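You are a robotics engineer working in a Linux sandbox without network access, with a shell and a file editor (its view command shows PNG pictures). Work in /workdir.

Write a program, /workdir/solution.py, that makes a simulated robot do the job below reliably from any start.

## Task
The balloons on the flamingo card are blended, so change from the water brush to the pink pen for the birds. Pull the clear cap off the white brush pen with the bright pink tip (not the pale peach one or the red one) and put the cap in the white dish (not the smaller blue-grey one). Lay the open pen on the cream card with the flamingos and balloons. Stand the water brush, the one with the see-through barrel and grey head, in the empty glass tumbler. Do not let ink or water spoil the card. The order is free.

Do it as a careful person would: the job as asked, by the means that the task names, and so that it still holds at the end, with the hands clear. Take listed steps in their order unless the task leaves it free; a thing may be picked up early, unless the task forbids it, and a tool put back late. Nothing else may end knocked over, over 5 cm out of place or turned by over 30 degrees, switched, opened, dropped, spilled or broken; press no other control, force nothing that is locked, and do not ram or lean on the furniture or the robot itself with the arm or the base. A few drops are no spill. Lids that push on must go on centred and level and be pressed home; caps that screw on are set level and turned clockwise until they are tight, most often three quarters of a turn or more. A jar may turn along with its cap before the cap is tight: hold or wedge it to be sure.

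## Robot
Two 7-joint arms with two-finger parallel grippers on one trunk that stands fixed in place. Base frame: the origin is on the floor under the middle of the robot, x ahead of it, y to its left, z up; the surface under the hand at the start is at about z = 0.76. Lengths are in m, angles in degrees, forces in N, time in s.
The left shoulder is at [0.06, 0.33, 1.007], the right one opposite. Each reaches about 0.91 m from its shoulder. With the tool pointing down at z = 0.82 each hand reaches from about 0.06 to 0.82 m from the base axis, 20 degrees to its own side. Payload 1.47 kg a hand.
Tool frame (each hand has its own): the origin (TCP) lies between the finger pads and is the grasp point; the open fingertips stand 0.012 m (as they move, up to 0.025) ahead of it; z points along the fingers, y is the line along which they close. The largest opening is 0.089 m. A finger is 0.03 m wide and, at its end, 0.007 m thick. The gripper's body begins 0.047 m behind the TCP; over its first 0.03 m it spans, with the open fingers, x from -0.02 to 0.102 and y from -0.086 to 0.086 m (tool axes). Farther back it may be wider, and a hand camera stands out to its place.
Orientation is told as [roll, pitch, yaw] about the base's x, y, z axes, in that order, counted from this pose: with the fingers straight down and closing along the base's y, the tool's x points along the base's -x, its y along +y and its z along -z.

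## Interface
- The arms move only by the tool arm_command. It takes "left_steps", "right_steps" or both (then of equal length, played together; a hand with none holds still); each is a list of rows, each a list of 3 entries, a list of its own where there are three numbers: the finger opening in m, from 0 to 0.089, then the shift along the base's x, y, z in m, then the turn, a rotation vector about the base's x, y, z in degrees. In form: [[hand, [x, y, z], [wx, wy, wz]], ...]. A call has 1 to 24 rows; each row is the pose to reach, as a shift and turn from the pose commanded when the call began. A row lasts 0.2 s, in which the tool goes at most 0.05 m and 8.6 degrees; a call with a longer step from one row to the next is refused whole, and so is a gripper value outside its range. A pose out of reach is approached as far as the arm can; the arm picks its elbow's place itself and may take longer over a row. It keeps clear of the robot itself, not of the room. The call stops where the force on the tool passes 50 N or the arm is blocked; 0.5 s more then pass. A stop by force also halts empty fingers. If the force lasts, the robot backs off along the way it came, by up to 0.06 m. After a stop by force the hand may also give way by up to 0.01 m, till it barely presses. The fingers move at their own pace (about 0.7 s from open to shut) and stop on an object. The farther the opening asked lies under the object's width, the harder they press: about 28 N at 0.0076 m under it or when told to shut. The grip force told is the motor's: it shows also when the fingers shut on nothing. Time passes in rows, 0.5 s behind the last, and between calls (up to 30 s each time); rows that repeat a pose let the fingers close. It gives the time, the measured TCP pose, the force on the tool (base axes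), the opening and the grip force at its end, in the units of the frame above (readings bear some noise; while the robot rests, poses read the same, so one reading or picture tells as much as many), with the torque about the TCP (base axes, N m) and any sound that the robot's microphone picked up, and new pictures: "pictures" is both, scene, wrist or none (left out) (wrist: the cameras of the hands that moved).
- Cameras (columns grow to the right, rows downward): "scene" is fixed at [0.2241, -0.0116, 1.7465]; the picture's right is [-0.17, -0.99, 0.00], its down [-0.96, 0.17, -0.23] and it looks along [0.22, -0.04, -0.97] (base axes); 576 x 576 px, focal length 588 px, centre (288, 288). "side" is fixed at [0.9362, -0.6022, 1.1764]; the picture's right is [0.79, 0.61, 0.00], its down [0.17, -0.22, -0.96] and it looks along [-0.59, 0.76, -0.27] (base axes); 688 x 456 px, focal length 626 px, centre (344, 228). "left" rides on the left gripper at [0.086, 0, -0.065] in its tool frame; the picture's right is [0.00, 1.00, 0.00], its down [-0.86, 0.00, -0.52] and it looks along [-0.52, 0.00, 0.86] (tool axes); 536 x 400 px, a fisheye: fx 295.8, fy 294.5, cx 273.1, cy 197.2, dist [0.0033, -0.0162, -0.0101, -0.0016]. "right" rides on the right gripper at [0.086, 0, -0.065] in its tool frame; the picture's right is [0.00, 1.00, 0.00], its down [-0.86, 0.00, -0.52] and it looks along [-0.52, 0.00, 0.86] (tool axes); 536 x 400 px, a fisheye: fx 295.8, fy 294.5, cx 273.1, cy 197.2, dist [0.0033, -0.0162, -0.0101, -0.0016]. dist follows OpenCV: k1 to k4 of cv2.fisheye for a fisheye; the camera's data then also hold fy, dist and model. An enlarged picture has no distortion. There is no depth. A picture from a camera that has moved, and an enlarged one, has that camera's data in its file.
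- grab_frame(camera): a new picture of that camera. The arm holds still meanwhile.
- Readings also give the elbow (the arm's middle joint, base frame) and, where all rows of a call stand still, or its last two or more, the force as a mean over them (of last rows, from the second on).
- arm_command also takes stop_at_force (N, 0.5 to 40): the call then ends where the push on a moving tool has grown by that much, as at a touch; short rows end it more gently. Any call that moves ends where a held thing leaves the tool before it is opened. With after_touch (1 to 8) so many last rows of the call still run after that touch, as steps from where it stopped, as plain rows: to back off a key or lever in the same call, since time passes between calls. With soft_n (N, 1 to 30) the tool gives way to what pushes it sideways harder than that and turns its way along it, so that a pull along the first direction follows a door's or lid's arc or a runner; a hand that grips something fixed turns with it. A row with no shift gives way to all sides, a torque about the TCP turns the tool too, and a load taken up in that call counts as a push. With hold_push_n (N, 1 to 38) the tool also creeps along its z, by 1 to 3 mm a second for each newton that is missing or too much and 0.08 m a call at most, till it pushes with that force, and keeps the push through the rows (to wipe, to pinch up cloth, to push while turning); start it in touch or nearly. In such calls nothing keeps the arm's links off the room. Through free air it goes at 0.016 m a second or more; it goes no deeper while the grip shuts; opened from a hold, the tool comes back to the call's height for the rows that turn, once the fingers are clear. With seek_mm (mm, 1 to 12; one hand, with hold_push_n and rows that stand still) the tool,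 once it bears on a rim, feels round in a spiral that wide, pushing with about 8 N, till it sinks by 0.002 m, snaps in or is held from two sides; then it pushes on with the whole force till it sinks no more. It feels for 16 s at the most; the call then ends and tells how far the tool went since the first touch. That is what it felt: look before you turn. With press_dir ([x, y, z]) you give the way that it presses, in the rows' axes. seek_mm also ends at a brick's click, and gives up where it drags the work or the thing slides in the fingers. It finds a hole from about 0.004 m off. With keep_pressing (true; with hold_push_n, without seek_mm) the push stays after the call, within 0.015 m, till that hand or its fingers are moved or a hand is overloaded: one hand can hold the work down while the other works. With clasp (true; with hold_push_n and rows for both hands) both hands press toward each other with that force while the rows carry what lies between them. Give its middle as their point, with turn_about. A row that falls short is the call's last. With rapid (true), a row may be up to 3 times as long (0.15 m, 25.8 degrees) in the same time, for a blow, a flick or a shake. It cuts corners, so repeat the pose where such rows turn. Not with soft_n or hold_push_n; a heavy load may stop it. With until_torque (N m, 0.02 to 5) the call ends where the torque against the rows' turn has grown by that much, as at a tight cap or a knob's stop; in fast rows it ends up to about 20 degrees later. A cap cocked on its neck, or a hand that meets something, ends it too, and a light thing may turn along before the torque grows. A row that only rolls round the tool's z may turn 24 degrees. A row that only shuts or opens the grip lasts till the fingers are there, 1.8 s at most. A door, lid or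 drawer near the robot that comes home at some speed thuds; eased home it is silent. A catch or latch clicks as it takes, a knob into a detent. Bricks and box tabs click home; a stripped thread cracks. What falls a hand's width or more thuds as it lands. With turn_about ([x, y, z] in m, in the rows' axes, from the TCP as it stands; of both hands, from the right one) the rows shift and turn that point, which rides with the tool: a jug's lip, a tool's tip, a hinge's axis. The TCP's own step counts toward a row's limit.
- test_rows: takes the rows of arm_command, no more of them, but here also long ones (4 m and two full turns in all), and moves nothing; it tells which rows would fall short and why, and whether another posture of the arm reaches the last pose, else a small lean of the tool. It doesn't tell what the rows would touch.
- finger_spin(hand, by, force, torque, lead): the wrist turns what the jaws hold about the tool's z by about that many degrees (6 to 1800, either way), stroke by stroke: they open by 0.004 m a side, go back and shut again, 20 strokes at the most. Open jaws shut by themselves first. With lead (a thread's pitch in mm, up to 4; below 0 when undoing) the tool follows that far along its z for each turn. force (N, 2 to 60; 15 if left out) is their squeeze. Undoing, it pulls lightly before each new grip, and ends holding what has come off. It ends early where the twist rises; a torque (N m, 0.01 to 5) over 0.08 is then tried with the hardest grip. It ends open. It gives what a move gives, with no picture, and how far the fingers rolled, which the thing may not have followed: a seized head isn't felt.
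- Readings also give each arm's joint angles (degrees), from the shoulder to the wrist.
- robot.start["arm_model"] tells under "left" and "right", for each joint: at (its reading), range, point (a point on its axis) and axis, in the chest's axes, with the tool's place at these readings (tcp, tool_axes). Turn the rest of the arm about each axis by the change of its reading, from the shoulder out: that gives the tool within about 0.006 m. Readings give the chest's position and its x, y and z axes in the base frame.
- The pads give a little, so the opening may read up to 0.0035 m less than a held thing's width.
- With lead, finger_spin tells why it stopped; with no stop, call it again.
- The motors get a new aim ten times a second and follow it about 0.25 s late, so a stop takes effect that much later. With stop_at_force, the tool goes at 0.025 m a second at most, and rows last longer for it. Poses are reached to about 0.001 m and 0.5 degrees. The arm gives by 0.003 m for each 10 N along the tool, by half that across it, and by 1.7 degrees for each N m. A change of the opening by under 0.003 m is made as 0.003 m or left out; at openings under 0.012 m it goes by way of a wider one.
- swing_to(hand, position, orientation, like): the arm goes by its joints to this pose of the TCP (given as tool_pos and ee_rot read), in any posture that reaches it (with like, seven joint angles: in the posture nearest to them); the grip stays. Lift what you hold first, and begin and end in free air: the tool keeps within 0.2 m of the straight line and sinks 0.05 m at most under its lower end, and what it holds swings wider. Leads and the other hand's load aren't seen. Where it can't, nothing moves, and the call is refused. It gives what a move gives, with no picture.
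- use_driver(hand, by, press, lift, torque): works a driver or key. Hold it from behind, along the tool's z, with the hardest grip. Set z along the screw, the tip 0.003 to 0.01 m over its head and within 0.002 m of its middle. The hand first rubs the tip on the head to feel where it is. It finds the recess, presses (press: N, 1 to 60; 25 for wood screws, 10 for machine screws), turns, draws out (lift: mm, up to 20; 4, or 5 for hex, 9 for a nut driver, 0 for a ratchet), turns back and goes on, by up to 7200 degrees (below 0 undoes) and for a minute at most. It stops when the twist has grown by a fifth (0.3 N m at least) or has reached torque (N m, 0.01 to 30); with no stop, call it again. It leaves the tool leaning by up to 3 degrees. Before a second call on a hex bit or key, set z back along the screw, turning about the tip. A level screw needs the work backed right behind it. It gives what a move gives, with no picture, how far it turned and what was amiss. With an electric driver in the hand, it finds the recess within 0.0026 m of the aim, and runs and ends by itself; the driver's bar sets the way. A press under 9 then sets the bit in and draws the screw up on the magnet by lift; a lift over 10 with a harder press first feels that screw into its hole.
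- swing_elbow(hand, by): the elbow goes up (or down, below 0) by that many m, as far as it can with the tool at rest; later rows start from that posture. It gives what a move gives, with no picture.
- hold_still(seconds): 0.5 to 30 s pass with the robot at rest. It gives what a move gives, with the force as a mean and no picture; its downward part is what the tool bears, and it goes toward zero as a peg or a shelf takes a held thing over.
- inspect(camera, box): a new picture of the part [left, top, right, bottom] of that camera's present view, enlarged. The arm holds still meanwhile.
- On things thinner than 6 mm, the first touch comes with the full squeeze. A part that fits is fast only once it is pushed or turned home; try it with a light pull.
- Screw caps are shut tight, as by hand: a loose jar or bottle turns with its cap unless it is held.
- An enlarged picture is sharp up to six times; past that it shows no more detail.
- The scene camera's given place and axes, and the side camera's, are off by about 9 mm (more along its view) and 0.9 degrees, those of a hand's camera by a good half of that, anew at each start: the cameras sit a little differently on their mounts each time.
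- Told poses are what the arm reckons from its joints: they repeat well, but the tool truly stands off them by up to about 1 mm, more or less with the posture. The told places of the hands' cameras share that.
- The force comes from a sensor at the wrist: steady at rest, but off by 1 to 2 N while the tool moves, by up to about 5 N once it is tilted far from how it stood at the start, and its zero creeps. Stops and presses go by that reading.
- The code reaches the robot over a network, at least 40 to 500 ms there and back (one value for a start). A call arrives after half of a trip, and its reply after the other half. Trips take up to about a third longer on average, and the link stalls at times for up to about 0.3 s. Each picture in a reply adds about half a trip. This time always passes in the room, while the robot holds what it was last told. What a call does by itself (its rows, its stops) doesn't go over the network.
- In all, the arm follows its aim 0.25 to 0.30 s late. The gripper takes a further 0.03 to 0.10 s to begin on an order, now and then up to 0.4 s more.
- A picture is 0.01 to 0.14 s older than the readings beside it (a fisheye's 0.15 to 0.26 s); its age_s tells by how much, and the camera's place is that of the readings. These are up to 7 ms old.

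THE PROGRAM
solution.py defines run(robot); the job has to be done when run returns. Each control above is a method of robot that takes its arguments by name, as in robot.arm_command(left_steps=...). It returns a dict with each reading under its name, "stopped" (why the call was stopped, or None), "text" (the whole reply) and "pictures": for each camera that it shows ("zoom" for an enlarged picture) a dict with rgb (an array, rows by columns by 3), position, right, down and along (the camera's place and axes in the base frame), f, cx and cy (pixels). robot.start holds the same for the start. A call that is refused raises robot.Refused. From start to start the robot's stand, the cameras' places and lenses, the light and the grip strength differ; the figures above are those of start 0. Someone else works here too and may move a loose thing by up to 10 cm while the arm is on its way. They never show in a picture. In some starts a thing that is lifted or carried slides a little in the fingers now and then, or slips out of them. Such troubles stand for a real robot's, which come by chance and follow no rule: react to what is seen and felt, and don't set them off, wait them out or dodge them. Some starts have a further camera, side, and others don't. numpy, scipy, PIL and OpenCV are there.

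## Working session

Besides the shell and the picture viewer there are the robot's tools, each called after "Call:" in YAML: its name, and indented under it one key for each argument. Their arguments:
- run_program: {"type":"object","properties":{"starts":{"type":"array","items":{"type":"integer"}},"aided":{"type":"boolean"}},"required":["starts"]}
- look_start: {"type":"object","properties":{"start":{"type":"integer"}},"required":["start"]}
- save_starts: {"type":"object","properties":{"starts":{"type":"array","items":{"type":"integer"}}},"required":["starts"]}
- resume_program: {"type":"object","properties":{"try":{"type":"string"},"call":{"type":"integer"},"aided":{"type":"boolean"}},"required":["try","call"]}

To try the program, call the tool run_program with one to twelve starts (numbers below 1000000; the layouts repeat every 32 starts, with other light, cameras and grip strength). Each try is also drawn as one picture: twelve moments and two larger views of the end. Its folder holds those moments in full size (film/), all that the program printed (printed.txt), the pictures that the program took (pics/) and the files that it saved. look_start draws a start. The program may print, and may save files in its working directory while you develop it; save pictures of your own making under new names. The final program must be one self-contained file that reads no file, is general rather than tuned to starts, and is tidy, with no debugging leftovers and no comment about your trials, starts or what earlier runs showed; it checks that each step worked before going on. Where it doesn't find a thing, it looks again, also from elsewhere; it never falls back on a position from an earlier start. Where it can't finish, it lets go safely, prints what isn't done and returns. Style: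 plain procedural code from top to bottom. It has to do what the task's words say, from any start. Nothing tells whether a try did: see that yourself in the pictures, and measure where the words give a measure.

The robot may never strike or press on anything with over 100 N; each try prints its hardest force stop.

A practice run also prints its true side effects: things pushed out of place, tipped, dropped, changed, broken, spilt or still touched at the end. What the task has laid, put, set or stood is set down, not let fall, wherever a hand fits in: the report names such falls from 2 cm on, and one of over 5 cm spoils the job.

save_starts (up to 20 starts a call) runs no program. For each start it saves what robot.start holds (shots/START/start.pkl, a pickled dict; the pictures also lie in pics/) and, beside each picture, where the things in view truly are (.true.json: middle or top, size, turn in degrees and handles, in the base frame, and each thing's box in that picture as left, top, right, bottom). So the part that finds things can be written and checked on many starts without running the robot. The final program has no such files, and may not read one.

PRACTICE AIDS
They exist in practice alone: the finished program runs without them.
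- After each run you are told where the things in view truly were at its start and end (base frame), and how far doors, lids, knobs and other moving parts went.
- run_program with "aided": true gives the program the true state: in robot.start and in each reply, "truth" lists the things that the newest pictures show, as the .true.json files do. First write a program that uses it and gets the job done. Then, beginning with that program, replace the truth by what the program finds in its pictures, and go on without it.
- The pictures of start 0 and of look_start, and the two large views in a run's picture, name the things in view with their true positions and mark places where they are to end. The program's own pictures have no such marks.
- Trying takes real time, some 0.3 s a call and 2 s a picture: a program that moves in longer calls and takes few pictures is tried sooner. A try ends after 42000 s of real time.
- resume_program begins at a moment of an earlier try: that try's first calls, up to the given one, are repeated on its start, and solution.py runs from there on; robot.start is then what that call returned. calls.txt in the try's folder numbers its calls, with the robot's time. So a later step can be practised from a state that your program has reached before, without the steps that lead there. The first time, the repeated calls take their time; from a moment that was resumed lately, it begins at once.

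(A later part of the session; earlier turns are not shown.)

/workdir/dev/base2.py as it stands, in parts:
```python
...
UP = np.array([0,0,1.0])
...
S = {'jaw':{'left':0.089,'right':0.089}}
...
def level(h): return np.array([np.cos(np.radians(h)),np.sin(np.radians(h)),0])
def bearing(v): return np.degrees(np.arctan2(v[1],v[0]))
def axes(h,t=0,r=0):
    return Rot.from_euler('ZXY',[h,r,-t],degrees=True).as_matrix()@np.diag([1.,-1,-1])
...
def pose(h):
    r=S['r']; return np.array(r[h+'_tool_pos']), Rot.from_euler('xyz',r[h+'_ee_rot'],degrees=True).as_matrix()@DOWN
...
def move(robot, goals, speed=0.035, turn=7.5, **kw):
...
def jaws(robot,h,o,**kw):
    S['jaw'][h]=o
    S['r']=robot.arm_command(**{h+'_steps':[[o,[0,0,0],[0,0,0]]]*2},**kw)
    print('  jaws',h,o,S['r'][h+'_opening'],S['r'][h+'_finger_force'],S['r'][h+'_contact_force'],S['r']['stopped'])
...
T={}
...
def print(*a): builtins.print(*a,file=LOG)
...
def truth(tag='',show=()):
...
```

Call:
resume_program:
  try: "runs/007_start4"
  call: 26
  aided: true

```text
start 4: the program ran to its end; ended at 65 s after 17 calls; force stops 0; side effects: pen foxglove is still touched; pen foxglove/cap is still touched; picture: runs/010_start4/film.png
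truly, at the start (base frame, m): foxglove brush pen middle [0.434, 0.094, 0.765], turned -90.0 degrees; flamingo card middle [0.769, 0.052, 0.765], its own corners [[0.707, 0.085, 0.765], [0.718, 0.003, 0.765], [0.83, 0.019, 0.765], [0.819, 0.1, 0.765]], 100% lying open; water brush middle [0.665, -0.055, 0.813], turned -90.0 degrees; tumbler middle [0.525, -0.14, 0.806], turned -90.0 degrees; brush head middle [0.665, -0.055, 0.881], turned -90.0 degrees; pen cap middle [0.38, 0.105, 0.766], turned -90.0 degrees; blank white card middle [0.667, -0.216, 0.765], its own corners [[0.625, -0.272, 0.765], [0.707, -0.273, 0.765], [0.709, -0.16, 0.765], [0.627, -0.159, 0.765]], 100% lying open; sponge middle [0.68, -0.375, 0.776]; bead dish middle [0.525, 0.26, 0.776], turned -90.0 degrees
truly, at the end (base frame, m): foxglove brush pen middle [0.511, 0.102, 0.807], turned 120.0 degrees; flamingo card middle [0.769, 0.052, 0.765], its own corners [[0.707, 0.085, 0.765], [0.718, 0.003, 0.765], [0.83, 0.019, 0.765], [0.819, 0.1, 0.765]], 100% lying open; water brush middle [0.525, -0.141, 0.82], turned -92.0 degrees; tumbler middle [0.525, -0.14, 0.806], turned -90.0 degrees; pen cap middle [0.461, 0.078, 0.805], turned 119.0 degrees; bead dish middle [0.525, 0.26, 0.776], turned -90.0 degrees; pen cap middle [0.696, 0.15, 0.771], turned -103.0 degrees; pen cap middle [0.686, 0.196, 0.771], turned -105.0 degrees; pen cap middle [0.703, 0.204, 0.771], turned 72.0 degrees; brush head middle [0.525, -0.141, 0.888], turned -92.0 degrees; harbour brush pen middle [0.739, 0.18, 0.77], turned -105.0 degrees; melon brush pen middle [0.749, 0.136, 0.77], turned -103.0 degrees; lagoon brush pen middle [0.756, 0.187, 0.77], turned 72.0 degrees; blue card middle [0.685, 0.335, 0.76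], its own corners [[0.626, 0.372, 0.76], [0.631, 0.29, 0.76], [0.744, 0.298, 0.76], [0.739, 0.38, 0.76]], 100% lying open; glass craft mat middle [0.8, -0.021, 0.762], turned -90.0 degrees; water brush cap middle [0.81, 0.265, 0.78], turned -90.0 degrees
[0.01, (3.5, 30, 58), (7.1, 30, 58), (10.1, 30, 58), (12.7, 30, 58), (15.1, 30, 58), (18.4, 30, 58), (21.4, 29, 57), (22.3, 27, 57), (22.2, 23, 57), (22.0, 20, 57), (22.0, 16, 57), (22.1, 12, 57), (21.7, 8, 57), (20.7, 3, 57)]
```

```bash
cd /workdir; cat dev/base2.py > solution.py; cat >> solution.py <<'E'
def run(robot):
    S['r']=robot.start; a=level(-155)
    S['jaw']={'left':0,'right':0}
    L0,RL=pose('left'); R0,RR=pose('right'); z=axes(-155,0,30)[:,2]; y=RL[:,1]
    for depth,tilt,twist,side in [(0.003,20,0,0),(0.014,20,0,0),(0.022,20,0,0),(0.018,45,0,0),(0.014,20,4,0),(0.014,20,0,0.004)]:
        out=[]
        jaws(robot,'left',0.024)
        move(robot,{'left':(L0+z*depth-0.012*a,axes(-155,tilt,30)),'right':(R0,RR)},speed=0.006)
        jaws(robot,'left',0.0); out.append((depth,tilt,twist,side,S['r']['left_opening']))
        if twist or side:
            S['r']=robot.arm_command(left_steps=[[0,(y*side).tolist(),(z*twist).tolist()]]*2); out.append((S['r']['left_contact_force'],S['r']['left_moment'],S['r']['left_opening']))
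        f0=np.dot(S['r']['right_contact_force'],a); d0=None
        for k in range(11):
            r=S['r']=robot.arm_command(right_steps=[[0,(-a*0.002).tolist(),[0,0,0]]],left_steps=[[0,(a*0.002).tolist(),[0,0,0]]])
            pen=[t for t in r['truth'] if t['name'].startswith('fox')][0]
            d=np.array([1000*np.dot(pen['centre']-pose('left')[0],a),1000*np.dot(pose('right')[0]-pen['centre'],a)])
            if d0 is None: d0=d
            out.append(round(float(np.dot(r['right_contact_force'],a)-f0),1))
            if r['stopped'] or abs((d-d0).sum())>4: break
        builtins.print(out,np.round(d-d0))
        S['r']=robot.arm_command(right_steps=[[0,(a*0.013).tolist(),[0,0,0]]],left_steps=[[0,(-a*0.013).tolist(),[0,0,0]]])
E
```

```text
(no output)
```

Call:
resume_program:
  try: "runs/007_start4"
  call: 26
  aided: true

```text
start 4: the program ran to its end; ended at 133 s after 81 calls; force stops 0; side effects: pen foxglove is still touched; pen foxglove/cap is still touched; picture: runs/011_start4/film.png
truly, at the start (base frame, m): foxglove brush pen middle [0.434, 0.094, 0.765], turned -90.0 degrees; flamingo card middle [0.769, 0.052, 0.765], its own corners [[0.707, 0.085, 0.765], [0.718, 0.003, 0.765], [0.83, 0.019, 0.765], [0.819, 0.1, 0.765]], 100% lying open; water brush middle [0.665, -0.055, 0.813], turned -90.0 degrees; tumbler middle [0.525, -0.14, 0.806], turned -90.0 degrees; brush head middle [0.665, -0.055, 0.881], turned -90.0 degrees; pen cap middle [0.38, 0.105, 0.766], turned -90.0 degrees; blank white card middle [0.667, -0.216, 0.765], its own corners [[0.625, -0.272, 0.765], [0.707, -0.273, 0.765], [0.709, -0.16, 0.765], [0.627, -0.159, 0.765]], 100% lying open; sponge middle [0.68, -0.375, 0.776]; bead dish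 middle [0.525, 0.26, 0.776], turned -90.0 degrees
truly, at the end (base frame, m): foxglove brush pen middle [0.475, 0.09, 0.808], turned 127.0 degrees; flamingo card middle [0.769, 0.052, 0.765], its own corners [[0.707, 0.085, 0.765], [0.718, 0.003, 0.765], [0.83, 0.019, 0.765], [0.819, 0.1, 0.765]], 100% lying open; water brush middle [0.525, -0.141, 0.82], turned -92.0 degrees; tumbler middle [0.525, -0.14, 0.806], turned -90.0 degrees; pen cap middle [0.426, 0.066, 0.806], turned 127.0 degrees; bead dish middle [0.525, 0.26, 0.776], turned -90.0 degrees; pen cap middle [0.696, 0.15, 0.771], turned -103.0 degrees; pen cap middle [0.686, 0.196, 0.771], turned -105.0 degrees; pen cap middle [0.703, 0.204, 0.771], turned 72.0 degrees; brush head middle [0.525, -0.141, 0.888], turned -92.0 degrees; harbour brush pen middle [0.739, 0.18, 0.77], turned -105.0 degrees; melon brush pen middle [0.749, 0.136, 0.77], turned -103.0 degrees; lagoon brush pen middle [0.756, 0.187, 0.77], turned 72.0 degrees; blue card middle [0.685, 0.335, 0.76], its own corners [[0.626, 0.372, 0.76], [0.631, 0.29, 0.76], [0.744, 0.298, 0.76], [0.739, 0.38, 0.76]], 100% lying open; glass craft mat middle [0.8, -0.021, 0.762], turned -90.0 degrees; water brush cap middle [0.81, 0.265, 0.78], turned -90.0 degrees
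[(0.003, 20, 0, 0, 0.01), 3.4, 6.3, 10.0, 12.4, 15.0, 17.6, 20.0, 21.6, 17.5] [-11.  -1.]
[(0.014, 20, 0, 0, 0.01), 3.9, 6.9, 10.6, 12.9, 16.4, 18.3, 18.8] [-1. -3.]
[(0.022, 20, 0, 0, 0.0096), 3.5, 7.2, 10.0, 13.5, 16.2, 19.2, 22.2, 24.0, 24.5] [-0. -5.]
[(0.018, 45, 0, 0, 0.0096), 3.5, 6.9, 10.3, 12.3, 15.6, 18.7, 21.3, 23.7, 23.1] [ 0. -5.]
[(0.014, 20, 4, 0, 0.0096), ([1.6, -4.6, 2.1], [-0.11, 0.18, 0.43], 0.0096), 2.8, 5.6, 8.6, 12.3, 15.3, 17.9, 21.1, 23.6, 25.2, 20.8] [ -2. -10.]
[(0.014, 20, 0, 0.004, 0.0096), ([2.0, -8.3, 3.5], [-0.13, 0.31, 0.48], 0.0096), 3.1, 6.4, 9.0, 12.5, 15.8, 18.7, 21.6, 24.1, 26.4, 28.0, 28.1] [-6. -2.]
```

```bash
cd /workdir
cat dev/base2.py > solution.py; cat >> solution.py <<'E'
def run(robot):
    S['r']=robot.start; truth(); out=[]
    S['jaw']={'left':0.04,'right':0.035}
    TL=20
    T0={k:T[k].copy() for k in ('pen','brush','glass','dish','card')}
    for k in range(2):
        a=T['cap']-T['pen']; h=bearing(a); a=level(h)
        g=T['pen']-0.015*a; R=axes(h,TL)
        move(robot,{'left':([g[0],g[1],0.85],R),'right':([0.40,-0.25,1.02],axes(20,0))},pictures='scene'); truth('over pen')
    move(robot,{'left':([g[0],g[1],0.7905],R)},speed=0.02); truth('at pen'); p=T['pen'].copy()
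    jaws(robot,'left',0.0); out.append(S['r']['left_finger_force'])
    move(robot,{'left':(pose('left')[0]+[0,0,0.04],R)},speed=0.01)
    W=np.array([T['dish'][0]-0.02,T['dish'][1]-0.15,0.83]); H=-155
    move(robot,{'left':(W,axes(H,TL,30))},speed=0.02,pictures='wrist'); truth('work',['pen','cap']); out.append(S['r']['stopped'])
    a=level(H); c=T['pen']+0.056*a
    R=axes(H+180,25,30); off=np.array([-0.002,0,0.008])
    back=axes(H+180,0,30)[:,2]
    move(robot,{'right':(c-R@off-0.12*back+0.06*a,R)})
    move(robot,{'right':(c-R@off-0.04*back,R)})
    move(robot,{'right':(c-R@off,R)},speed=0.01)
    jaws(robot,'right',0.0)
    jaws(robot,'left',0.022)
    move(robot,{'left':(pose('left')[0]+axes(-155,0,30)[:,2]*0.014,None)},speed=0.004)
    jaws(robot,'left',0.0)
    f0=np.dot(S['r']['right_contact_force'],a); F=[]
    for k in range(16):
        r=S['r']=robot.arm_command(right_steps=[[0,(a*0.0015).tolist(),[0,0,0]]],left_steps=[[0,(-a*0.0015).tolist(),[0,0,0]]])
        F.append(round(-float(np.dot(r['right_contact_force'],a)-f0),1))
        if r.get('heard') or r['stopped']: out+= [r.get('heard'),r['stopped']]; break
    truth('end'); T['pen']=p
    builtins.print(out,F[-4:],[(k,T[k]-T0[k]) for k in T0 if np.linalg.norm(T[k]-T0[k])>0.004])
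E
```

```text
(no output)
```

Call:
run_program:
  starts: [13,14,15,16,17,18,19,20,21,22,23,24]
  aided: true

```text
start 13: the program ran to its end; ended at 37 s after 24 calls; force stops 0; side effects: pen foxglove is still touched; pen foxglove/cap is still touched; picture: runs/012_start13/film.png
truly, at the start (base frame, m): foxglove brush pen middle [0.434, 0.144, 0.765], turned -90.0 degrees; flamingo card middle [0.769, 0.102, 0.765], its own corners [[0.707, 0.135, 0.765], [0.718, 0.053, 0.765], [0.83, 0.069, 0.765], [0.819, 0.15, 0.765]], 100% lying open; water brush middle [0.665, -0.005, 0.813], turned -90.0 degrees; tumbler middle [0.525, -0.09, 0.806], turned -90.0 degrees; pen cap middle [0.38, 0.155, 0.766], turned -90.0 degrees; brush head middle [0.665, -0.005, 0.881], turned -90.0 degrees; bead dish middle [0.525, 0.31, 0.776], turned -90.0 degrees
truly, at the end (base frame, m): foxglove brush pen middle [0.505, 0.146, 0.808], turned 116.0 degrees; flamingo card middle [0.769, 0.102, 0.765], its own corners [[0.707, 0.135, 0.765], [0.718, 0.053, 0.765], [0.83, 0.069, 0.765], [0.819, 0.15, 0.765]], 100% lying open; water brush middle [0.665, -0.005, 0.813], turned -90.0 degrees; tumbler middle [0.525, -0.09, 0.806], turned -90.0 degrees; pen cap middle [0.433, 0.112, 0.809], turned 112.0 degrees; bead dish middle [0.525, 0.31, 0.776], turned -90.0 degrees; pen cap middle [0.696, 0.2, 0.771], turned -103.0 degrees; pen cap middle [0.686, 0.246, 0.771], turned -105.0 degrees; pen cap middle [0.703, 0.254, 0.771], turned 72.0 degrees; brush head middle [0.665, -0.005, 0.881], turned -90.0 degrees; harbour brush pen middle [0.739, 0.23, 0.77], turned -105.0 degrees; melon brush pen middle [0.749, 0.186, 0.77], turned -103.0 degrees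; lagoon brush pen middle [0.756, 0.237, 0.77], turned 72.0 degrees; blue card middle [0.685, 0.385, 0.76], its own corners [[0.626, 0.422, 0.76], [0.631, 0.34, 0.76], [0.744, 0.348, 0.76], [0.739, 0.43, 0.76]], 100% lying open; glass craft mat middle [0.8, 0.029, 0.762], turned -90.0 degrees; water brush cap middle [0.81, 0.315, 0.78], turned -90.0 degrees
[21.3, None, 'pop', None] [15.6, 15.8, 17.2, -0.3] []

start 14: the program ran to its end; ended at 31 s after 21 calls; force stops 0; side effects: pen foxglove is still touched; pen foxglove/cap is still touched; picture: runs/012_start14/film.png
truly, at the start (base frame, m): foxglove brush pen middle [0.434, 0.094, 0.765], turned -90.0 degrees; flamingo card middle [0.769, 0.052, 0.765], its own corners [[0.707, 0.085, 0.765], [0.718, 0.004, 0.765], [0.83, 0.019, 0.765], [0.819, 0.1, 0.765]], 100% lying open; water brush middle [0.665, -0.055, 0.813], turned -90.0 degrees; tumbler middle [0.525, -0.14, 0.806], turned -90.0 degrees; pen cap middle [0.38, 0.105, 0.766], turned -90.0 degrees; bead dish middle [0.525, 0.26, 0.776], turned -90.0 degrees; brush head middle [0.665, -0.055, 0.881], turned -90.0 degrees
truly, at the end (base frame, m): foxglove brush pen middle [0.507, 0.097, 0.809], turned 116.0 degrees; flamingo card middle [0.769, 0.052, 0.765], its own corners [[0.707, 0.085, 0.765], [0.718, 0.004, 0.765], [0.83, 0.019, 0.765], [0.819, 0.1, 0.765]], 100% lying open; water brush middle [0.665, -0.055, 0.813], turned -90.0 degrees; tumbler middle [0.525, -0.14, 0.806], turned -90.0 degrees; pen cap middle [0.435, 0.065, 0.81], turned 113.0 degrees; bead dish middle [0.525, 0.26, 0.776], turned -90.0 degrees; pen cap middle [0.696, 0.15, 0.771], turned -103.0 degrees; pen cap middle [0.686, 0.196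, 0.771], turned -105.0 degrees; pen cap middle [0.703, 0.204, 0.771], turned 72.0 degrees; brush head middle [0.665, -0.055, 0.881], turned -90.0 degrees; harbour brush pen middle [0.738, 0.18, 0.77], turned -105.0 degrees; melon brush pen middle [0.749, 0.136, 0.77], turned -103.0 degrees; lagoon brush pen middle [0.756, 0.188, 0.77], turned 72.0 degrees; blue card middle [0.685, 0.335, 0.76], its own corners [[0.626, 0.372, 0.76], [0.631, 0.29, 0.76], [0.744, 0.298, 0.76], [0.739, 0.38, 0.76]], 100% lying open; glass craft mat middle [0.8, -0.021, 0.762], turned -90.0 degrees; water brush cap middle [0.81, 0.265, 0.78], turned -90.0 degrees
[28.0, None, 'pop', None] [12.7, 15.0, 17.1, -0.3] []

start 15: the program ran to its end; ended at 28 s after 19 calls; force stops 0; side effects: pen foxglove is still touched; pen foxglove/cap is still touched; picture: runs/012_start15/film.png
truly, at the start (base frame, m): foxglove brush pen middle [0.384, 0.094, 0.765], turned -90.0 degrees; flamingo card middle [0.719, 0.052, 0.765], its own corners [[0.657, 0.085, 0.765], [0.668, 0.003, 0.765], [0.78, 0.019, 0.765], [0.769, 0.1, 0.765]], 100% lying open; water brush middle [0.615, -0.055, 0.813], turned -90.0 degrees; tumbler middle [0.475, -0.14, 0.806], turned -90.0 degrees; brush head middle [0.615, -0.055, 0.881], turned -90.0 degrees; pen cap middle [0.33, 0.105, 0.766], turned -90.0 degrees; bead dish middle [0.475, 0.26, 0.776], turned -90.0 degrees
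truly, at the end (base frame, m): foxglove brush pen middle [0.452, 0.094, 0.808], turned 115.0 degrees; flamingo card middle [0.719, 0.052, 0.765], its own corners [[0.657, 0.085, 0.765], [0.668, 0.003, 0.765], [0.78, 0.019, 0.765], [0.769, 0.1, 0.765]], 100% lying open; water brush middle [0.615, -0.055, 0.813], turned -90.0 degrees; tumbler middle [0.475, -0.14, 0.806], turned -90.0 degrees; pen cap middle [0.39, 0.065, 0.809], turned 112.0 degrees; bead dish middle [0.475, 0.26, 0.776], turned -90.0 degrees; pen cap middle [0.646, 0.15, 0.771], turned -103.0 degrees; pen cap middle [0.636, 0.196, 0.771], turned -105.0 degrees; pen cap middle [0.653, 0.204, 0.771], turned 72.0 degrees; brush head middle [0.615, -0.055, 0.881], turned -90.0 degrees; harbour brush pen middle [0.689, 0.18, 0.77], turned -105.0 degrees; melon brush pen middle [0.699, 0.136, 0.77], turned -103.0 degrees; lagoon brush pen middle [0.706, 0.187, 0.77], turned 72.0 degrees; blue card middle [0.635, 0.335, 0.76], its own corners [[0.576, 0.372, 0.76], [0.581, 0.29, 0.76], [0.694, 0.298, 0.76], [0.689, 0.38, 0.76]], 100% lying open; glass craft mat middle [0.75, -0.021, 0.762], turned -90.0 degrees; water brush cap middle [0.76, 0.265, 0.78], turned -90.0 degrees
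[19.7, None, 'pop', None] [7.5, 9.5, 11.7, 0.2] []

start 16: the program ran to its end; ended at 38 s after 25 calls; force stops 0; side effects: pen foxglove is still touched; pen foxglove/cap is still touched; picture: runs/012_start16/film.png
truly, at the start (base frame, m): foxglove brush pen middle [0.434, 0.044, 0.765], turned -90.0 degrees; flamingo card middle [0.769, 0.002, 0.765], its own corners [[0.707, 0.035, 0.765], [0.718, -0.047, 0.765], [0.83, -0.031, 0.765], [0.819, 0.05, 0.765]], 100% lying open; water brush middle [0.665, -0.105, 0.813], turned -90.0 degrees; tumbler middle [0.525, -0.19, 0.806], turned -90.0 degrees; pen cap middle [0.38, 0.055, 0.766], turned -90.0 degrees; brush head middle [0.665, -0.105, 0.881], turned -90.0 degrees; bead dish middle [0.525, 0.21, 0.776], turned -90.0 degrees; blank white card middle [0.667, -0.266, 0.765], its own corners [[0.625, -0.322, 0.765], [0.707, -0.323, 0.765], [0.709, -0.21, 0.765], [0.627, -0.209, 0.765]], 100% lying open; sponge middle [0.68, -0.425, 0.776]; pen cap middle [0.686, 0.146, 0.771], turned -105.0 degrees; pen cap middle [0.696, 0.1, 0.771], turned -103.0 degrees
truly, at the end (base frame, m): foxglove brush pen middle [0.507, 0.047, 0.809], turned 116.0 degrees; flamingo card middle [0.769, 0.002, 0.765], its own corners [[0.707, 0.035, 0.765], [0.718, -0.047, 0.765], [0.83, -0.031, 0.765], [0.819, 0.05, 0.765]], 100% lying open; water brush middle [0.665, -0.105, 0.813], turned -90.0 degrees; tumbler middle [0.525, -0.19, 0.806], turned -90.0 degrees; pen cap middle [0.43, 0.013, 0.809], turned 113.0 degrees; bead dish middle [0.525, 0.21, 0.776], turned -90.0 degrees; pen cap middle [0.696, 0.1, 0.771], turned -103.0 degrees; pen cap middle [0.686, 0.146, 0.771], turned -105.0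 degrees; pen cap middle [0.703, 0.154, 0.771], turned 72.0 degrees; brush head middle [0.665, -0.105, 0.881], turned -90.0 degrees; harbour brush pen middle [0.739, 0.13, 0.77], turned -105.0 degrees; melon brush pen middle [0.749, 0.086, 0.77], turned -103.0 degrees; lagoon brush pen middle [0.756, 0.137, 0.77], turned 72.0 degrees; blue card middle [0.685, 0.285, 0.76], its own corners [[0.626, 0.322, 0.76], [0.631, 0.24, 0.76], [0.744, 0.248, 0.76], [0.739, 0.33, 0.76]], 100% lying open; glass craft mat middle [0.8, -0.071, 0.762], turned -90.0 degrees; water brush cap middle [0.81, 0.215, 0.78], turned -90.0 degrees
[27.7, None, 'pop', None] [19.0, 20.4, 19.9, -0.1] []

start 17: the program ran to its end; ended at 35 s after 20 calls; force stops 0; side effects: pen foxglove is still touched; pen foxglove/cap is still touched; picture: runs/012_start17/film.png
truly, at the start (base frame, m): foxglove brush pen middle [0.384, 0.044, 0.765], turned -90.0 degrees; flamingo card middle [0.719, 0.002, 0.765], its own corners [[0.657, 0.035, 0.765], [0.668, -0.047, 0.765], [0.78, -0.031, 0.765], [0.769, 0.05, 0.765]], 100% lying open; water brush middle [0.615, -0.105, 0.813], turned -90.0 degrees; tumbler middle [0.475, -0.19, 0.806], turned -90.0 degrees; brush head middle [0.615, -0.105, 0.881], turned -90.0 degrees; pen cap middle [0.33, 0.055, 0.766], turned -90.0 degrees; blank white card middle [0.617, -0.266, 0.765], its own corners [[0.575, -0.322, 0.765], [0.657, -0.323, 0.765], [0.659, -0.21, 0.765], [0.577, -0.209, 0.765]], 100% lying open; bead dish middle [0.475, 0.21, 0.776], turned -90.0 degrees; sponge middle [0.63, -0.425, 0.776]
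truly, at the end (base frame, m): foxglove brush pen middle [0.457, 0.047, 0.809], turned 117.0 degrees; flamingo card middle [0.719, 0.002, 0.765], its own corners [[0.657, 0.035, 0.765], [0.668, -0.047, 0.765], [0.78, -0.031, 0.765], [0.769, 0.05, 0.765]], 100% lying open; water brush middle [0.615, -0.105, 0.813], turned -90.0 degrees; tumbler middle [0.475, -0.19, 0.806], turned -90.0 degrees; pen cap middle [0.388, 0.015, 0.809], turned 114.0 degrees; bead dish middle [0.475, 0.21, 0.776], turned -90.0 degrees; pen cap middle [0.646, 0.1, 0.771], turned -103.0 degrees; pen cap middle [0.636, 0.146, 0.771], turned -105.0 degrees; pen cap middle [0.653, 0.154, 0.771], turned 72.0 degrees; brush head middle [0.615, -0.105, 0.881], turned -90.0 degrees; harbour brush pen middle [0.689, 0.13, 0.77], turned -105.0 degrees; melon brush pen middle [0.699, 0.086, 0.77], turned -103.0 degrees; lagoon brush pen middle [0.706, 0.137, 0.77], turned 72.0 degrees; blue card middle [0.635, 0.285, 0.76], its own corners [[0.576, 0.322, 0.76], [0.581, 0.24, 0.76], [0.694, 0.248, 0.76], [0.689, 0.33, 0.76]], 100% lying open; glass craft mat middle [0.75, -0.071, 0.762], turned -90.0 degrees; water brush cap middle [0.76, 0.215, 0.78], turned -90.0 degrees
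[28.0, None, 'pop', None] [9.7, 11.9, 14.5, -0.0] []

start 18: the program ran to its end; ended at 29 s after 19 calls; force stops 0; side effects: pen foxglove is still touched; pen foxglove/cap is still touched; picture: runs/012_start18/film.png
truly, at the start (base frame, m): foxglove brush pen middle [0.434, 0.144, 0.765], turned -90.0 degrees; flamingo card middle [0.769, 0.102, 0.765], its own corners [[0.707, 0.135, 0.765], [0.718, 0.053, 0.765], [0.83, 0.069, 0.765], [0.819, 0.15, 0.765]], 100% lying open; water brush middle [0.665, -0.005, 0.813], turned -90.0 degrees; tumbler middle [0.525, -0.09, 0.806], turned -90.0 degrees; pen cap middle [0.38, 0.155, 0.766], turned -90.0 degrees; bead dish middle [0.525, 0.31, 0.776], turned -90.0 degrees; brush head middle [0.665, -0.005, 0.881], turned -90.0 degrees; blank white card middle [0.667, -0.166, 0.765], its own corners [[0.625, -0.222, 0.765], [0.707, -0.223, 0.765], [0.709, -0.11, 0.765], [0.627, -0.109, 0.765]], 100% lying open; pen cap middle [0.686, 0.246, 0.771], turned -105.0 degrees; pen cap middle [0.696, 0.2, 0.771], turned -103.0 degrees
truly, at the end (base frame, m): foxglove brush pen middle [0.505, 0.146, 0.81], turned 115.0 degrees; flamingo card middle [0.769, 0.102, 0.765], its own corners [[0.707, 0.135, 0.765], [0.718, 0.053, 0.765], [0.83, 0.069, 0.765], [0.819, 0.15, 0.765]], 100% lying open; water brush middle [0.665, -0.005, 0.813], turned -90.0 degrees; tumbler middle [0.525, -0.09, 0.806], turned -90.0 degrees; pen cap middle [0.438, 0.116, 0.81], turned 114.0 degrees; bead dish middle [0.525, 0.31, 0.776], turned -90.0 degrees; pen cap middle [0.696, 0.2, 0.771], turned -103.0 degrees; pen cap middle [0.686, 0.246, 0.771], turned -105.0 degrees; pen cap middle [0.703, 0.254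, 0.771], turned 72.0 degrees; brush head middle [0.665, -0.005, 0.881], turned -90.0 degrees; harbour brush pen middle [0.739, 0.23, 0.77], turned -105.0 degrees; melon brush pen middle [0.749, 0.186, 0.77], turned -103.0 degrees; lagoon brush pen middle [0.756, 0.237, 0.77], turned 72.0 degrees; blue card middle [0.685, 0.385, 0.76], its own corners [[0.626, 0.422, 0.76], [0.631, 0.34, 0.76], [0.744, 0.348, 0.76], [0.739, 0.43, 0.76]], 100% lying open; glass craft mat middle [0.8, 0.029, 0.762], turned -90.0 degrees; water brush cap middle [0.81, 0.315, 0.78], turned -90.0 degrees
[28.2, None, 'pop', None] [7.7, 9.5, 12.6, -0.1] []

start 19: the program ran to its end; ended at 28 s after 19 calls; force stops 0; side effects: pen foxglove is still touched; pen foxglove/cap is still touched; picture: runs/012_start19/film.png
truly, at the start (base frame, m): foxglove brush pen middle [0.434, 0.094, 0.765], turned -90.0 degrees; flamingo card middle [0.769, 0.052, 0.765], its own corners [[0.707, 0.085, 0.765], [0.718, 0.003, 0.765], [0.83, 0.019, 0.765], [0.819, 0.1, 0.765]], 100% lying open; water brush middle [0.665, -0.055, 0.813], turned -90.0 degrees; tumbler middle [0.525, -0.14, 0.806], turned -90.0 degrees; pen cap middle [0.38, 0.105, 0.766], turned -90.0 degrees; bead dish middle [0.525, 0.26, 0.776], turned -90.0 degrees; brush head middle [0.665, -0.055, 0.881], turned -90.0 degrees
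truly, at the end (base frame, m): foxglove brush pen middle [0.506, 0.095, 0.807], turned 118.0 degrees; flamingo card middle [0.769, 0.052, 0.765], its own corners [[0.707, 0.085, 0.765], [0.718, 0.003, 0.765], [0.83, 0.019, 0.765], [0.819, 0.1, 0.765]], 100% lying open; water brush middle [0.665, -0.055, 0.813], turned -90.0 degrees; tumbler middle [0.525, -0.14, 0.806], turned -90.0 degrees; pen cap middle [0.44, 0.064, 0.807], turned 113.0 degrees; bead dish middle [0.525, 0.26, 0.776], turned -90.0 degrees; pen cap middle [0.696, 0.15, 0.771], turned -103.0 degrees; pen cap middle [0.686, 0.196, 0.771], turned -105.0 degrees; pen cap middle [0.703, 0.204, 0.771], turned 72.0 degrees; brush head middle [0.665, -0.055, 0.881], turned -90.0 degrees; harbour brush pen middle [0.739, 0.18, 0.77], turned -105.0 degrees; melon brush pen middle [0.749, 0.136, 0.77], turned -103.0 degrees; lagoon brush pen middle [0.756, 0.187, 0.77], turned 72.0 degrees; blue card middle [0.685, 0.335, 0.76], its own corners [[0.626, 0.372, 0.76], [0.631, 0.29, 0.76], [0.744, 0.298, 0.76], [0.739, 0.38, 0.76]], 100% lying open; glass craft mat middle [0.8, -0.021, 0.762], turned -90.0 degrees; water brush cap middle [0.81, 0.265, 0.78], turned -90.0 degrees
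[25.3, None, 'pop', None] [8.4, 11.0, 13.3, 0.4] []

start 20: the program ran to its end; ended at 30 s after 20 calls; force stops 0; side effects: pen foxglove is still touched; pen foxglove/cap is still touched; picture: runs/012_start20/film.png
truly, at the start (base frame, m): foxglove brush pen middle [0.434, 0.044, 0.765], turned -90.0 degrees; flamingo card middle [0.769, 0.002, 0.765], its own corners [[0.707, 0.035, 0.765], [0.718, -0.047, 0.765], [0.83, -0.031, 0.765], [0.819, 0.05, 0.765]], 100% lying open; water brush middle [0.665, -0.105, 0.813], turned -90.0 degrees; tumbler middle [0.525, -0.19, 0.806], turned -90.0 degrees; pen cap middle [0.38, 0.055, 0.766], turned -90.0 degrees; brush head middle [0.665, -0.105, 0.881], turned -90.0 degrees; bead dish middle [0.525, 0.21, 0.776], turned -90.0 degrees
truly, at the end (base frame, m): foxglove brush pen middle [0.501, 0.044, 0.808], turned 114.0 degrees; flamingo card middle [0.769, 0.002, 0.765], its own corners [[0.707, 0.035, 0.765], [0.718, -0.047, 0.765], [0.83, -0.031, 0.765], [0.819, 0.05, 0.765]], 100% lying open; water brush middle [0.665, -0.105, 0.813], turned -90.0 degrees; tumbler middle [0.525, -0.19, 0.806], turned -90.0 degrees; pen cap middle [0.44, 0.017, 0.809], turned 112.0 degrees; bead dish middle [0.525, 0.21, 0.776], turned -90.0 degrees; pen cap middle [0.696, 0.1, 0.771], turned -103.0 degrees; pen cap middle [0.686, 0.146, 0.771], turned -105.0 degrees; pen cap middle [0.703, 0.154, 0.771], turned 72.0 degrees; brush head middle [0.665, -0.105, 0.881], turned -90.0 degrees; harbour brush pen middle [0.739, 0.13, 0.77], turned -105.0 degrees; melon brush pen middle [0.749, 0.086, 0.77], turned -103.0 degrees; lagoon brush pen middle [0.756, 0.137, 0.77], turned 72.0 degrees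; blue card middle [0.685, 0.285, 0.76], its own corners [[0.626, 0.322, 0.76], [0.631, 0.24, 0.76], [0.744, 0.248, 0.76], [0.739, 0.33, 0.76]], 100% lying open; glass craft mat middle [0.8, -0.071, 0.762], turned -90.0 degrees; water brush cap middle [0.81, 0.215, 0.78], turned -90.0 degrees
[28.2, None, 'pop', None] [9.7, 12.2, 14.8, 6.3] []

start 21: the program ran to its end; ended at 29 s after 20 calls; force stops 0; side effects: pen foxglove is still touched; pen foxglove/cap is still touched; picture: runs/012_start21/film.png
truly, at the start (base frame, m): foxglove brush pen middle [0.384, 0.044, 0.765], turned -90.0 degrees; flamingo card middle [0.719, 0.002, 0.765], its own corners [[0.657, 0.035, 0.765], [0.668, -0.047, 0.765], [0.78, -0.031, 0.765], [0.769, 0.05, 0.765]], 100% lying open; water brush middle [0.615, -0.105, 0.813], turned -90.0 degrees; tumbler middle [0.475, -0.19, 0.806], turned -90.0 degrees; brush head middle [0.615, -0.105, 0.881], turned -90.0 degrees; pen cap middle [0.33, 0.055, 0.766], turned -90.0 degrees; bead dish middle [0.475, 0.21, 0.776], turned -90.0 degrees
truly, at the end (base frame, m): foxglove brush pen middle [0.457, 0.048, 0.81], turned 114.0 degrees; flamingo card middle [0.719, 0.002, 0.765], its own corners [[0.657, 0.035, 0.765], [0.668, -0.047, 0.765], [0.78, -0.031, 0.765], [0.769, 0.05, 0.765]], 100% lying open; water brush middle [0.615, -0.105, 0.813], turned -90.0 degrees; tumbler middle [0.475, -0.19, 0.806], turned -90.0 degrees; pen cap middle [0.386, 0.017, 0.81], turned 115.0 degrees; bead dish middle [0.475, 0.21, 0.776], turned -90.0 degrees; pen cap middle [0.646, 0.1, 0.771], turned -103.0 degrees; pen cap middle [0.636, 0.146, 0.771], turned -105.0 degrees; pen cap middle [0.653, 0.154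, 0.771], turned 72.0 degrees; brush head middle [0.615, -0.105, 0.881], turned -90.0 degrees; harbour brush pen middle [0.689, 0.13, 0.77], turned -105.0 degrees; melon brush pen middle [0.699, 0.086, 0.77], turned -103.0 degrees; lagoon brush pen middle [0.706, 0.137, 0.77], turned 72.0 degrees; glass craft mat middle [0.75, -0.071, 0.762], turned -90.0 degrees; terry cloth middle [0.744, -0.168, 0.772], its own corners [[0.756, -0.073, 0.768], [0.729, -0.219, 0.768], [0.731, -0.302, 0.772], [0.704, -0.091, 0.781]], 52% lying open; blank white card middle [0.617, -0.266, 0.765], its own corners [[0.575, -0.322, 0.765], [0.657, -0.323, 0.765], [0.659, -0.21, 0.765], [0.577, -0.209, 0.765]], 100% lying open
[27.9, None, 'pop', None] [10.6, 11.9, 14.8, 0.1] []

start 22: the program ran to its end; ended at 31 s after 20 calls; force stops 0; side effects: pen foxglove is still touched; pen foxglove/cap is still touched; picture: runs/012_start22/film.png
truly, at the start (base frame, m): foxglove brush pen middle [0.434, 0.144, 0.765], turned -90.0 degrees; flamingo card middle [0.769, 0.102, 0.765], its own corners [[0.707, 0.135, 0.765], [0.718, 0.053, 0.765], [0.83, 0.069, 0.765], [0.819, 0.15, 0.765]], 100% lying open; water brush middle [0.665, -0.005, 0.813], turned -90.0 degrees; tumbler middle [0.525, -0.09, 0.806], turned -90.0 degrees; pen cap middle [0.38, 0.155, 0.766], turned -90.0 degrees; brush head middle [0.665, -0.005, 0.881], turned -90.0 degrees; bead dish middle [0.525, 0.31, 0.776], turned -90.0 degrees
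truly, at the end (base frame, m): foxglove brush pen middle [0.506, 0.147, 0.809], turned 116.0 degrees; flamingo card middle [0.769, 0.102, 0.765], its own corners [[0.707, 0.135, 0.765], [0.718, 0.053, 0.765], [0.83, 0.069, 0.765], [0.819, 0.15, 0.765]], 100% lying open; water brush middle [0.665, -0.005, 0.813], turned -90.0 degrees; tumbler middle [0.525, -0.09, 0.806], turned -90.0 degrees; pen cap middle [0.436, 0.114, 0.809], turned 113.0 degrees; bead dish middle [0.525, 0.31, 0.776], turned -90.0 degrees; pen cap middle [0.696, 0.2, 0.771], turned -103.0 degrees; pen cap middle [0.686, 0.246, 0.771], turned -105.0 degrees; pen cap middle [0.703, 0.254, 0.771], turned 72.0 degrees; brush head middle [0.665, -0.005, 0.881], turned -90.0 degrees; harbour brush pen middle [0.739, 0.23, 0.77], turned -105.0 degrees; melon brush pen middle [0.749, 0.186, 0.77], turned -103.0 degrees; lagoon brush pen middle [0.756, 0.237, 0.77], turned 72.0 degrees; blue card middle [0.685, 0.385, 0.76], its own corners [[0.626, 0.422, 0.76], [0.631, 0.34, 0.76], [0.744, 0.348, 0.76], [0.739, 0.43, 0.76]], 100% lying open; glass craft mat middle [0.8, 0.029, 0.762], turned -90.0 degrees; water brush cap middle [0.81, 0.315, 0.78], turned -90.0 degrees
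[27.6, None, 'pop', None] [11.3, 13.9, 16.0, -0.1] []

start 23: the program ran to its end; ended at 31 s after 19 calls; force stops 0; side effects: pen foxglove is still touched; pen foxglove/cap is still touched; picture: runs/012_start23/film.png
truly, at the start (base frame, m): foxglove brush pen middle [0.434, 0.094, 0.765], turned -90.0 degrees; flamingo card middle [0.769, 0.052, 0.765], its own corners [[0.707, 0.085, 0.765], [0.718, 0.004, 0.765], [0.83, 0.019, 0.765], [0.819, 0.1, 0.765]], 100% lying open; water brush middle [0.665, -0.055, 0.813], turned -90.0 degrees; tumbler middle [0.525, -0.14, 0.806], turned -90.0 degrees; pen cap middle [0.38, 0.105, 0.766], turned -90.0 degrees; bead dish middle [0.525, 0.26, 0.776], turned -90.0 degrees; brush head middle [0.665, -0.055, 0.881], turned -90.0 degrees; pen cap middle [0.686, 0.196, 0.771], turned -105.0 degrees; pen cap middle [0.696, 0.15, 0.771], turned -103.0 degrees
truly, at the end (base frame, m): foxglove brush pen middle [0.506, 0.097, 0.808], turned 116.0 degrees; flamingo card middle [0.769, 0.052, 0.765], its own corners [[0.707, 0.085, 0.765], [0.718, 0.004, 0.765], [0.83, 0.019, 0.765], [0.819, 0.1, 0.765]], 100% lying open; water brush middle [0.665, -0.055, 0.813], turned -90.0 degrees; tumbler middle [0.525, -0.14, 0.806], turned -90.0 degrees; pen cap middle [0.44, 0.065, 0.809], turned 113.0 degrees; bead dish middle [0.525, 0.26, 0.776], turned -90.0 degrees; pen cap middle [0.696, 0.15, 0.771], turned -103.0 degrees; pen cap middle [0.686, 0.196, 0.771], turned -105.0 degrees; pen cap middle [0.703, 0.204, 0.771], turned 72.0 degrees; brush head middle [0.665, -0.055, 0.881], turned -90.0 degrees; harbour brush pen middle [0.738, 0.18, 0.77], turned -105.0 degrees; melon brush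 pen middle [0.749, 0.136, 0.77], turned -103.0 degrees; lagoon brush pen middle [0.756, 0.188, 0.77], turned 72.0 degrees; blue card middle [0.685, 0.335, 0.76], its own corners [[0.626, 0.372, 0.76], [0.631, 0.29, 0.76], [0.744, 0.298, 0.76], [0.739, 0.38, 0.76]], 100% lying open; glass craft mat middle [0.8, -0.021, 0.762], turned -90.0 degrees; water brush cap middle [0.81, 0.265, 0.78], turned -90.0 degrees
[24.2, None, 'pop', None] [8.0, 9.6, 13.0, -0.1] []

start 24: the program ran to its end; ended at 33 s after 21 calls; force stops 0; side effects: pen foxglove is still touched; pen foxglove/cap is still touched; picture: runs/012_start24/film.png
truly, at the start (base frame, m): foxglove brush pen middle [0.384, 0.044, 0.765], turned -90.0 degrees; flamingo card middle [0.719, 0.002, 0.765], its own corners [[0.657, 0.035, 0.765], [0.668, -0.047, 0.765], [0.78, -0.031, 0.765], [0.769, 0.05, 0.765]], 100% lying open; water brush middle [0.615, -0.105, 0.813], turned -90.0 degrees; tumbler middle [0.475, -0.19, 0.806], turned -90.0 degrees; pen cap middle [0.33, 0.055, 0.766], turned -90.0 degrees; brush head middle [0.615, -0.105, 0.881], turned -90.0 degrees; bead dish middle [0.475, 0.21, 0.776], turned -90.0 degrees; blank white card middle [0.617, -0.266, 0.765], its own corners [[0.575, -0.322, 0.765], [0.657, -0.323, 0.765], [0.659, -0.21, 0.765], [0.577, -0.209, 0.765]], 100% lying open; pen cap middle [0.636, 0.146, 0.771], turned -105.0 degrees; pen cap middle [0.646, 0.1, 0.771], turned -103.0 degrees; sponge middle [0.63, -0.425, 0.776]; pen cap middle [0.653, 0.154, 0.771], turned 72.0 degrees
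truly, at the end (base frame, m): foxglove brush pen middle [0.458, 0.049, 0.807], turned 117.0 degrees; flamingo card middle [0.719, 0.002, 0.765], its own corners [[0.657, 0.035, 0.765], [0.668, -0.047, 0.765], [0.78, -0.031, 0.765], [0.769, 0.05, 0.765]], 100% lying open; water brush middle [0.615, -0.105, 0.813], turned -90.0 degrees; tumbler middle [0.475, -0.19, 0.806], turned -90.0 degrees; pen cap middle [0.386, 0.016, 0.807], turned 113.0 degrees; bead dish middle [0.475, 0.21, 0.776], turned -90.0 degrees; pen cap middle [0.646, 0.1, 0.771], turned -103.0 degrees; pen cap middle [0.636, 0.146, 0.771], turned -105.0 degrees; pen cap middle [0.653, 0.154, 0.771], turned 72.0 degrees; brush head middle [0.615, -0.105, 0.881], turned -90.0 degrees; harbour brush pen middle [0.689, 0.13, 0.77], turned -105.0 degrees; melon brush pen middle [0.699, 0.086, 0.77], turned -103.0 degrees; lagoon brush pen middle [0.706, 0.137, 0.77], turned 72.0 degrees; blue card middle [0.635, 0.285, 0.76], its own corners [[0.576, 0.322, 0.76], [0.581, 0.24, 0.76], [0.694, 0.248, 0.76], [0.689, 0.33, 0.76]], 100% lying open; glass craft mat middle [0.75, -0.071, 0.762], turned -90.0 degrees; water brush cap middle [0.76, 0.215, 0.78], turned -90.0 degrees
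[27.3, None, 'pop', None] [12.4, 14.8, 16.7, 0.3] []
```

```bash
cd /workdir; cp solution.py dev/probe_pull.py
sed -n 11,16p runs/012_start15/calls.txt; grep -c . runs/012_start15/calls.txt; grep -E "jaws|^  t" runs/012_start15/log.txt | cut -c1-50 | tail -5
cat dev/base2.py > solution.py; cat >> solution.py <<'E'
def run(robot):
    S['r']=robot.start; a=level(-155); n=np.cross(UP,a)
    S['jaw']={'left':0,'right':0}
    L0,RL=pose('left'); R0,RR=pose('right')
    def rel():
        pen=[t for t in S['r']['truth'] if t['name'].startswith('fox')][0]['centre']
        return np.array([1000*np.dot(pen-pose('left')[0],a),1000*np.dot(pose('right')[0]-pen,a)])
    for side,tl,tr in [(0,0,0),(0.004,0,0),(0.008,0,0),(0,2,-2),(0,2,2)]:
        out=[(side,tl,tr)]
        def go(s,k):
            S['r']=robot.arm_command(right_steps=[[0,(-a*s-n*side*k/2).tolist(),[0,0,tr*k]]],left_steps=[[0,(a*s+n*side*k/2).tolist(),[0,0,tl*k]]])
        go(0,1); r=S['r']; out.append((round(float(np.dot(r['left_contact_force'],n)),1),r['left_moment'][2],r['right_moment'][2],r['left_opening'],r['right_opening']))
        d0=rel()
        for k in range(11):
            go(0.002,0); d=rel()
            out.append(round(float(np.dot(S['r']['right_contact_force'],a)),1))
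            if S['r']['stopped'] or abs((d-d0).sum())>3.5: break
        builtins.print(out[:2],out[-4:],np.round(d-d0))
        go(-out[-1]/1600,-1)
        jaws(robot,'right',0.024); move(robot,{'left':(L0,RL),'right':(L0+a*(rel()[0]+58)/1000+(R0-L0-a*np.dot(R0-L0,a)),RR)},speed=0.006); jaws(robot,'right',0)
E
```

```text
11 19.6 s arm_command
12 21.1 s arm_command
13 22.2 s arm_command
14 23.0 s arm_command
15 23.8 s arm_command
16 24.6 s arm_command
19
  t 17.1 right err [-0.8 -0.6 -0.1] [25.2 25.3 30.
  jaws right 0.0 0.0125 20.1 [1.1, 2.6, -0.3] None
  jaws left 0.022 0.022 0.0 [0.1, -0.1, -0.1] None
  t 21.1 left err [-0.5  0.  -0.3] [-155.1   19.9 
  jaws left 0.0 0.01 19.1 [0.3, -0.4, 0.2] None
```

Call:
resume_program:
  try: "runs/012_start15"
  call: 13
  aided: true

```text
start 15: the program ran to its end; ended at 71 s after 56 calls; force stops 0; side effects: pen foxglove is still touched; pen foxglove/cap is still touched; picture: runs/013_start15/film.png
truly, at the start (base frame, m): foxglove brush pen middle [0.384, 0.094, 0.765], turned -90.0 degrees; flamingo card middle [0.719, 0.052, 0.765], its own corners [[0.657, 0.085, 0.765], [0.668, 0.003, 0.765], [0.78, 0.019, 0.765], [0.769, 0.1, 0.765]], 100% lying open; water brush middle [0.615, -0.055, 0.813], turned -90.0 degrees; tumbler middle [0.475, -0.14, 0.806], turned -90.0 degrees; brush head middle [0.615, -0.055, 0.881], turned -90.0 degrees; pen cap middle [0.33, 0.105, 0.766], turned -90.0 degrees; bead dish middle [0.475, 0.26, 0.776], turned -90.0 degrees
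truly, at the end (base frame, m): foxglove brush pen middle [0.452, 0.094, 0.808], turned 115.0 degrees; flamingo card middle [0.719, 0.052, 0.765], its own corners [[0.657, 0.085, 0.765], [0.668, 0.003, 0.765], [0.78, 0.019, 0.765], [0.769, 0.1, 0.765]], 100% lying open; water brush middle [0.615, -0.055, 0.813], turned -90.0 degrees; tumbler middle [0.475, -0.14, 0.806], turned -90.0 degrees; pen cap middle [0.402, 0.071, 0.807], turned 115.0 degrees; bead dish middle [0.475, 0.26, 0.776], turned -90.0 degrees; pen cap middle [0.646, 0.15, 0.771], turned -103.0 degrees; pen cap middle [0.636, 0.196, 0.771], turned -105.0 degrees; pen cap middle [0.653, 0.204, 0.771], turned 72.0 degrees; brush head middle [0.615, -0.055, 0.881], turned -90.0 degrees; harbour brush pen middle [0.689, 0.18, 0.77], turned -105.0 degrees; melon brush pen middle [0.699, 0.136, 0.77], turned -103.0 degrees; lagoon brush pen middle [0.706, 0.187, 0.77], turned 72.0 degrees; blue card middle [0.635, 0.335, 0.76], its own corners [[0.576, 0.372, 0.76], [0.581, 0.29, 0.76], [0.694, 0.298, 0.76], [0.689, 0.38, 0.76]], 100% lying open; glass craft mat middle [0.75, -0.021, 0.762], turned -90.0 degrees; water brush cap middle [0.76, 0.265, 0.78], turned -90.0 degrees
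[(0, 0, 0), (0.4, 0.08, 0.05, 0.01, 0.0125)] [7.5, 10.3, 11.9, 13.5] [-3. -1.]
[(0.004, 0, 0), (-4.0, -0.14, -0.04, 0.01, 0.0125)] [7.1, 10.3, 12.3, 10.3] [-1. -6.]
[(0.008, 0, 0), (-5.5, -0.24, -0.04, 0.01, 0.012)] [8.1, 10.9, 13.0, 9.6] [-1. -8.]
[(0, 2, -2), (-0.5, -0.23, 0.24, 0.01, 0.012)] [7.4, 10.5, 13.0, 13.5] [-0. -3.]
[(0, 2, 2), (-1.2, 0.06, 0.0, 0.01, 0.0125)] [9.6, 11.8, 13.7, 12.1] [-1. -6.]
```

```bash
cd /workdir; cat dev/base2.py > solution.py; cat >> solution.py <<'E'
def run(robot):
    S['r']=robot.start; a=level(-155); out=[]
    off=(pose('right')[1]@[-0.002,0,0.008]).tolist()
    S['r']=robot.arm_command(right_steps=[[0,(a*0.012).tolist(),[0,0,0]]])
    for k in range(10):
        s=1 if k%4 in (0,3) else -1
        r=S['r']=robot.arm_command(right_steps=[[0,(a*0.001*j).tolist(),(a*s*7*j).tolist()] for j in (1,2)],turn_about=off)
        out.append((round(-float(np.dot(r['right_contact_force'],a)),1),round(float(np.dot(r['right_moment'],a)),2),r.get('heard','')))
        if r.get('heard') or r['stopped']: break
    builtins.print(out)
E
```

```text
(no output)
```

Call:
resume_program:
  try: "runs/012_start16"
  call: 13
  aided: true

```text
start 16: the program ran to its end; ended at 40 s after 11 calls; force stops 0; side effects: pen foxglove is still touched; pen foxglove/cap is still touched; picture: runs/014_start16/film.png
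truly, at the start (base frame, m): foxglove brush pen middle [0.434, 0.044, 0.765], turned -90.0 degrees; flamingo card middle [0.769, 0.002, 0.765], its own corners [[0.707, 0.035, 0.765], [0.718, -0.047, 0.765], [0.83, -0.031, 0.765], [0.819, 0.05, 0.765]], 100% lying open; water brush middle [0.665, -0.105, 0.813], turned -90.0 degrees; tumbler middle [0.525, -0.19, 0.806], turned -90.0 degrees; pen cap middle [0.38, 0.055, 0.766], turned -90.0 degrees; brush head middle [0.665, -0.105, 0.881], turned -90.0 degrees; bead dish middle [0.525, 0.21, 0.776], turned -90.0 degrees; blank white card middle [0.667, -0.266, 0.765], its own corners [[0.625, -0.322, 0.765], [0.707, -0.323, 0.765], [0.709, -0.21, 0.765], [0.627, -0.209, 0.765]], 100% lying open; sponge middle [0.68, -0.425, 0.776]; pen cap middle [0.686, 0.146, 0.771], turned -105.0 degrees; pen cap middle [0.696, 0.1, 0.771], turned -103.0 degrees
truly, at the end (base frame, m): foxglove brush pen middle [0.48, 0.035, 0.81], turned 115.0 degrees; flamingo card middle [0.769, 0.002, 0.765], its own corners [[0.707, 0.035, 0.765], [0.718, -0.047, 0.765], [0.83, -0.031, 0.765], [0.819, 0.05, 0.765]], 100% lying open; water brush middle [0.665, -0.105, 0.813], turned -90.0 degrees; tumbler middle [0.525, -0.19, 0.806], turned -90.0 degrees; pen cap middle [0.43, 0.011, 0.81], turned 115.0 degrees; bead dish middle [0.525, 0.21, 0.776], turned -90.0 degrees; pen cap middle [0.696, 0.1, 0.771], turned -103.0 degrees; pen cap middle [0.686, 0.146, 0.771], turned -105.0 degrees; brush head middle [0.665, -0.105, 0.881], turned -90.0 degrees; pen cap middle [0.703, 0.154, 0.771], turned 72.0 degrees; harbour brush pen middle [0.739, 0.13, 0.77], turned -105.0 degrees; melon brush pen middle [0.749, 0.086, 0.77], turned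 -103.0 degrees; lagoon brush pen middle [0.756, 0.137, 0.77], turned 72.0 degrees; blue card middle [0.685, 0.285, 0.76], its own corners [[0.626, 0.322, 0.76], [0.631, 0.24, 0.76], [0.744, 0.248, 0.76], [0.739, 0.33, 0.76]], 100% lying open; glass craft mat middle [0.8, -0.071, 0.762], turned -90.0 degrees; water brush cap middle [0.81, 0.215, 0.78], turned -90.0 degrees
[(6.8, -0.08, ''), (8.2, 0.06, ''), (9.7, 0.06, ''), (10.7, -0.14, ''), (11.4, -0.19, ''), (12.7, 0.07, ''), (13.3, 0.05, ''), (14.3, -0.21, ''), (14.9, -0.16, ''), (15.6, 0.03, '')]
```

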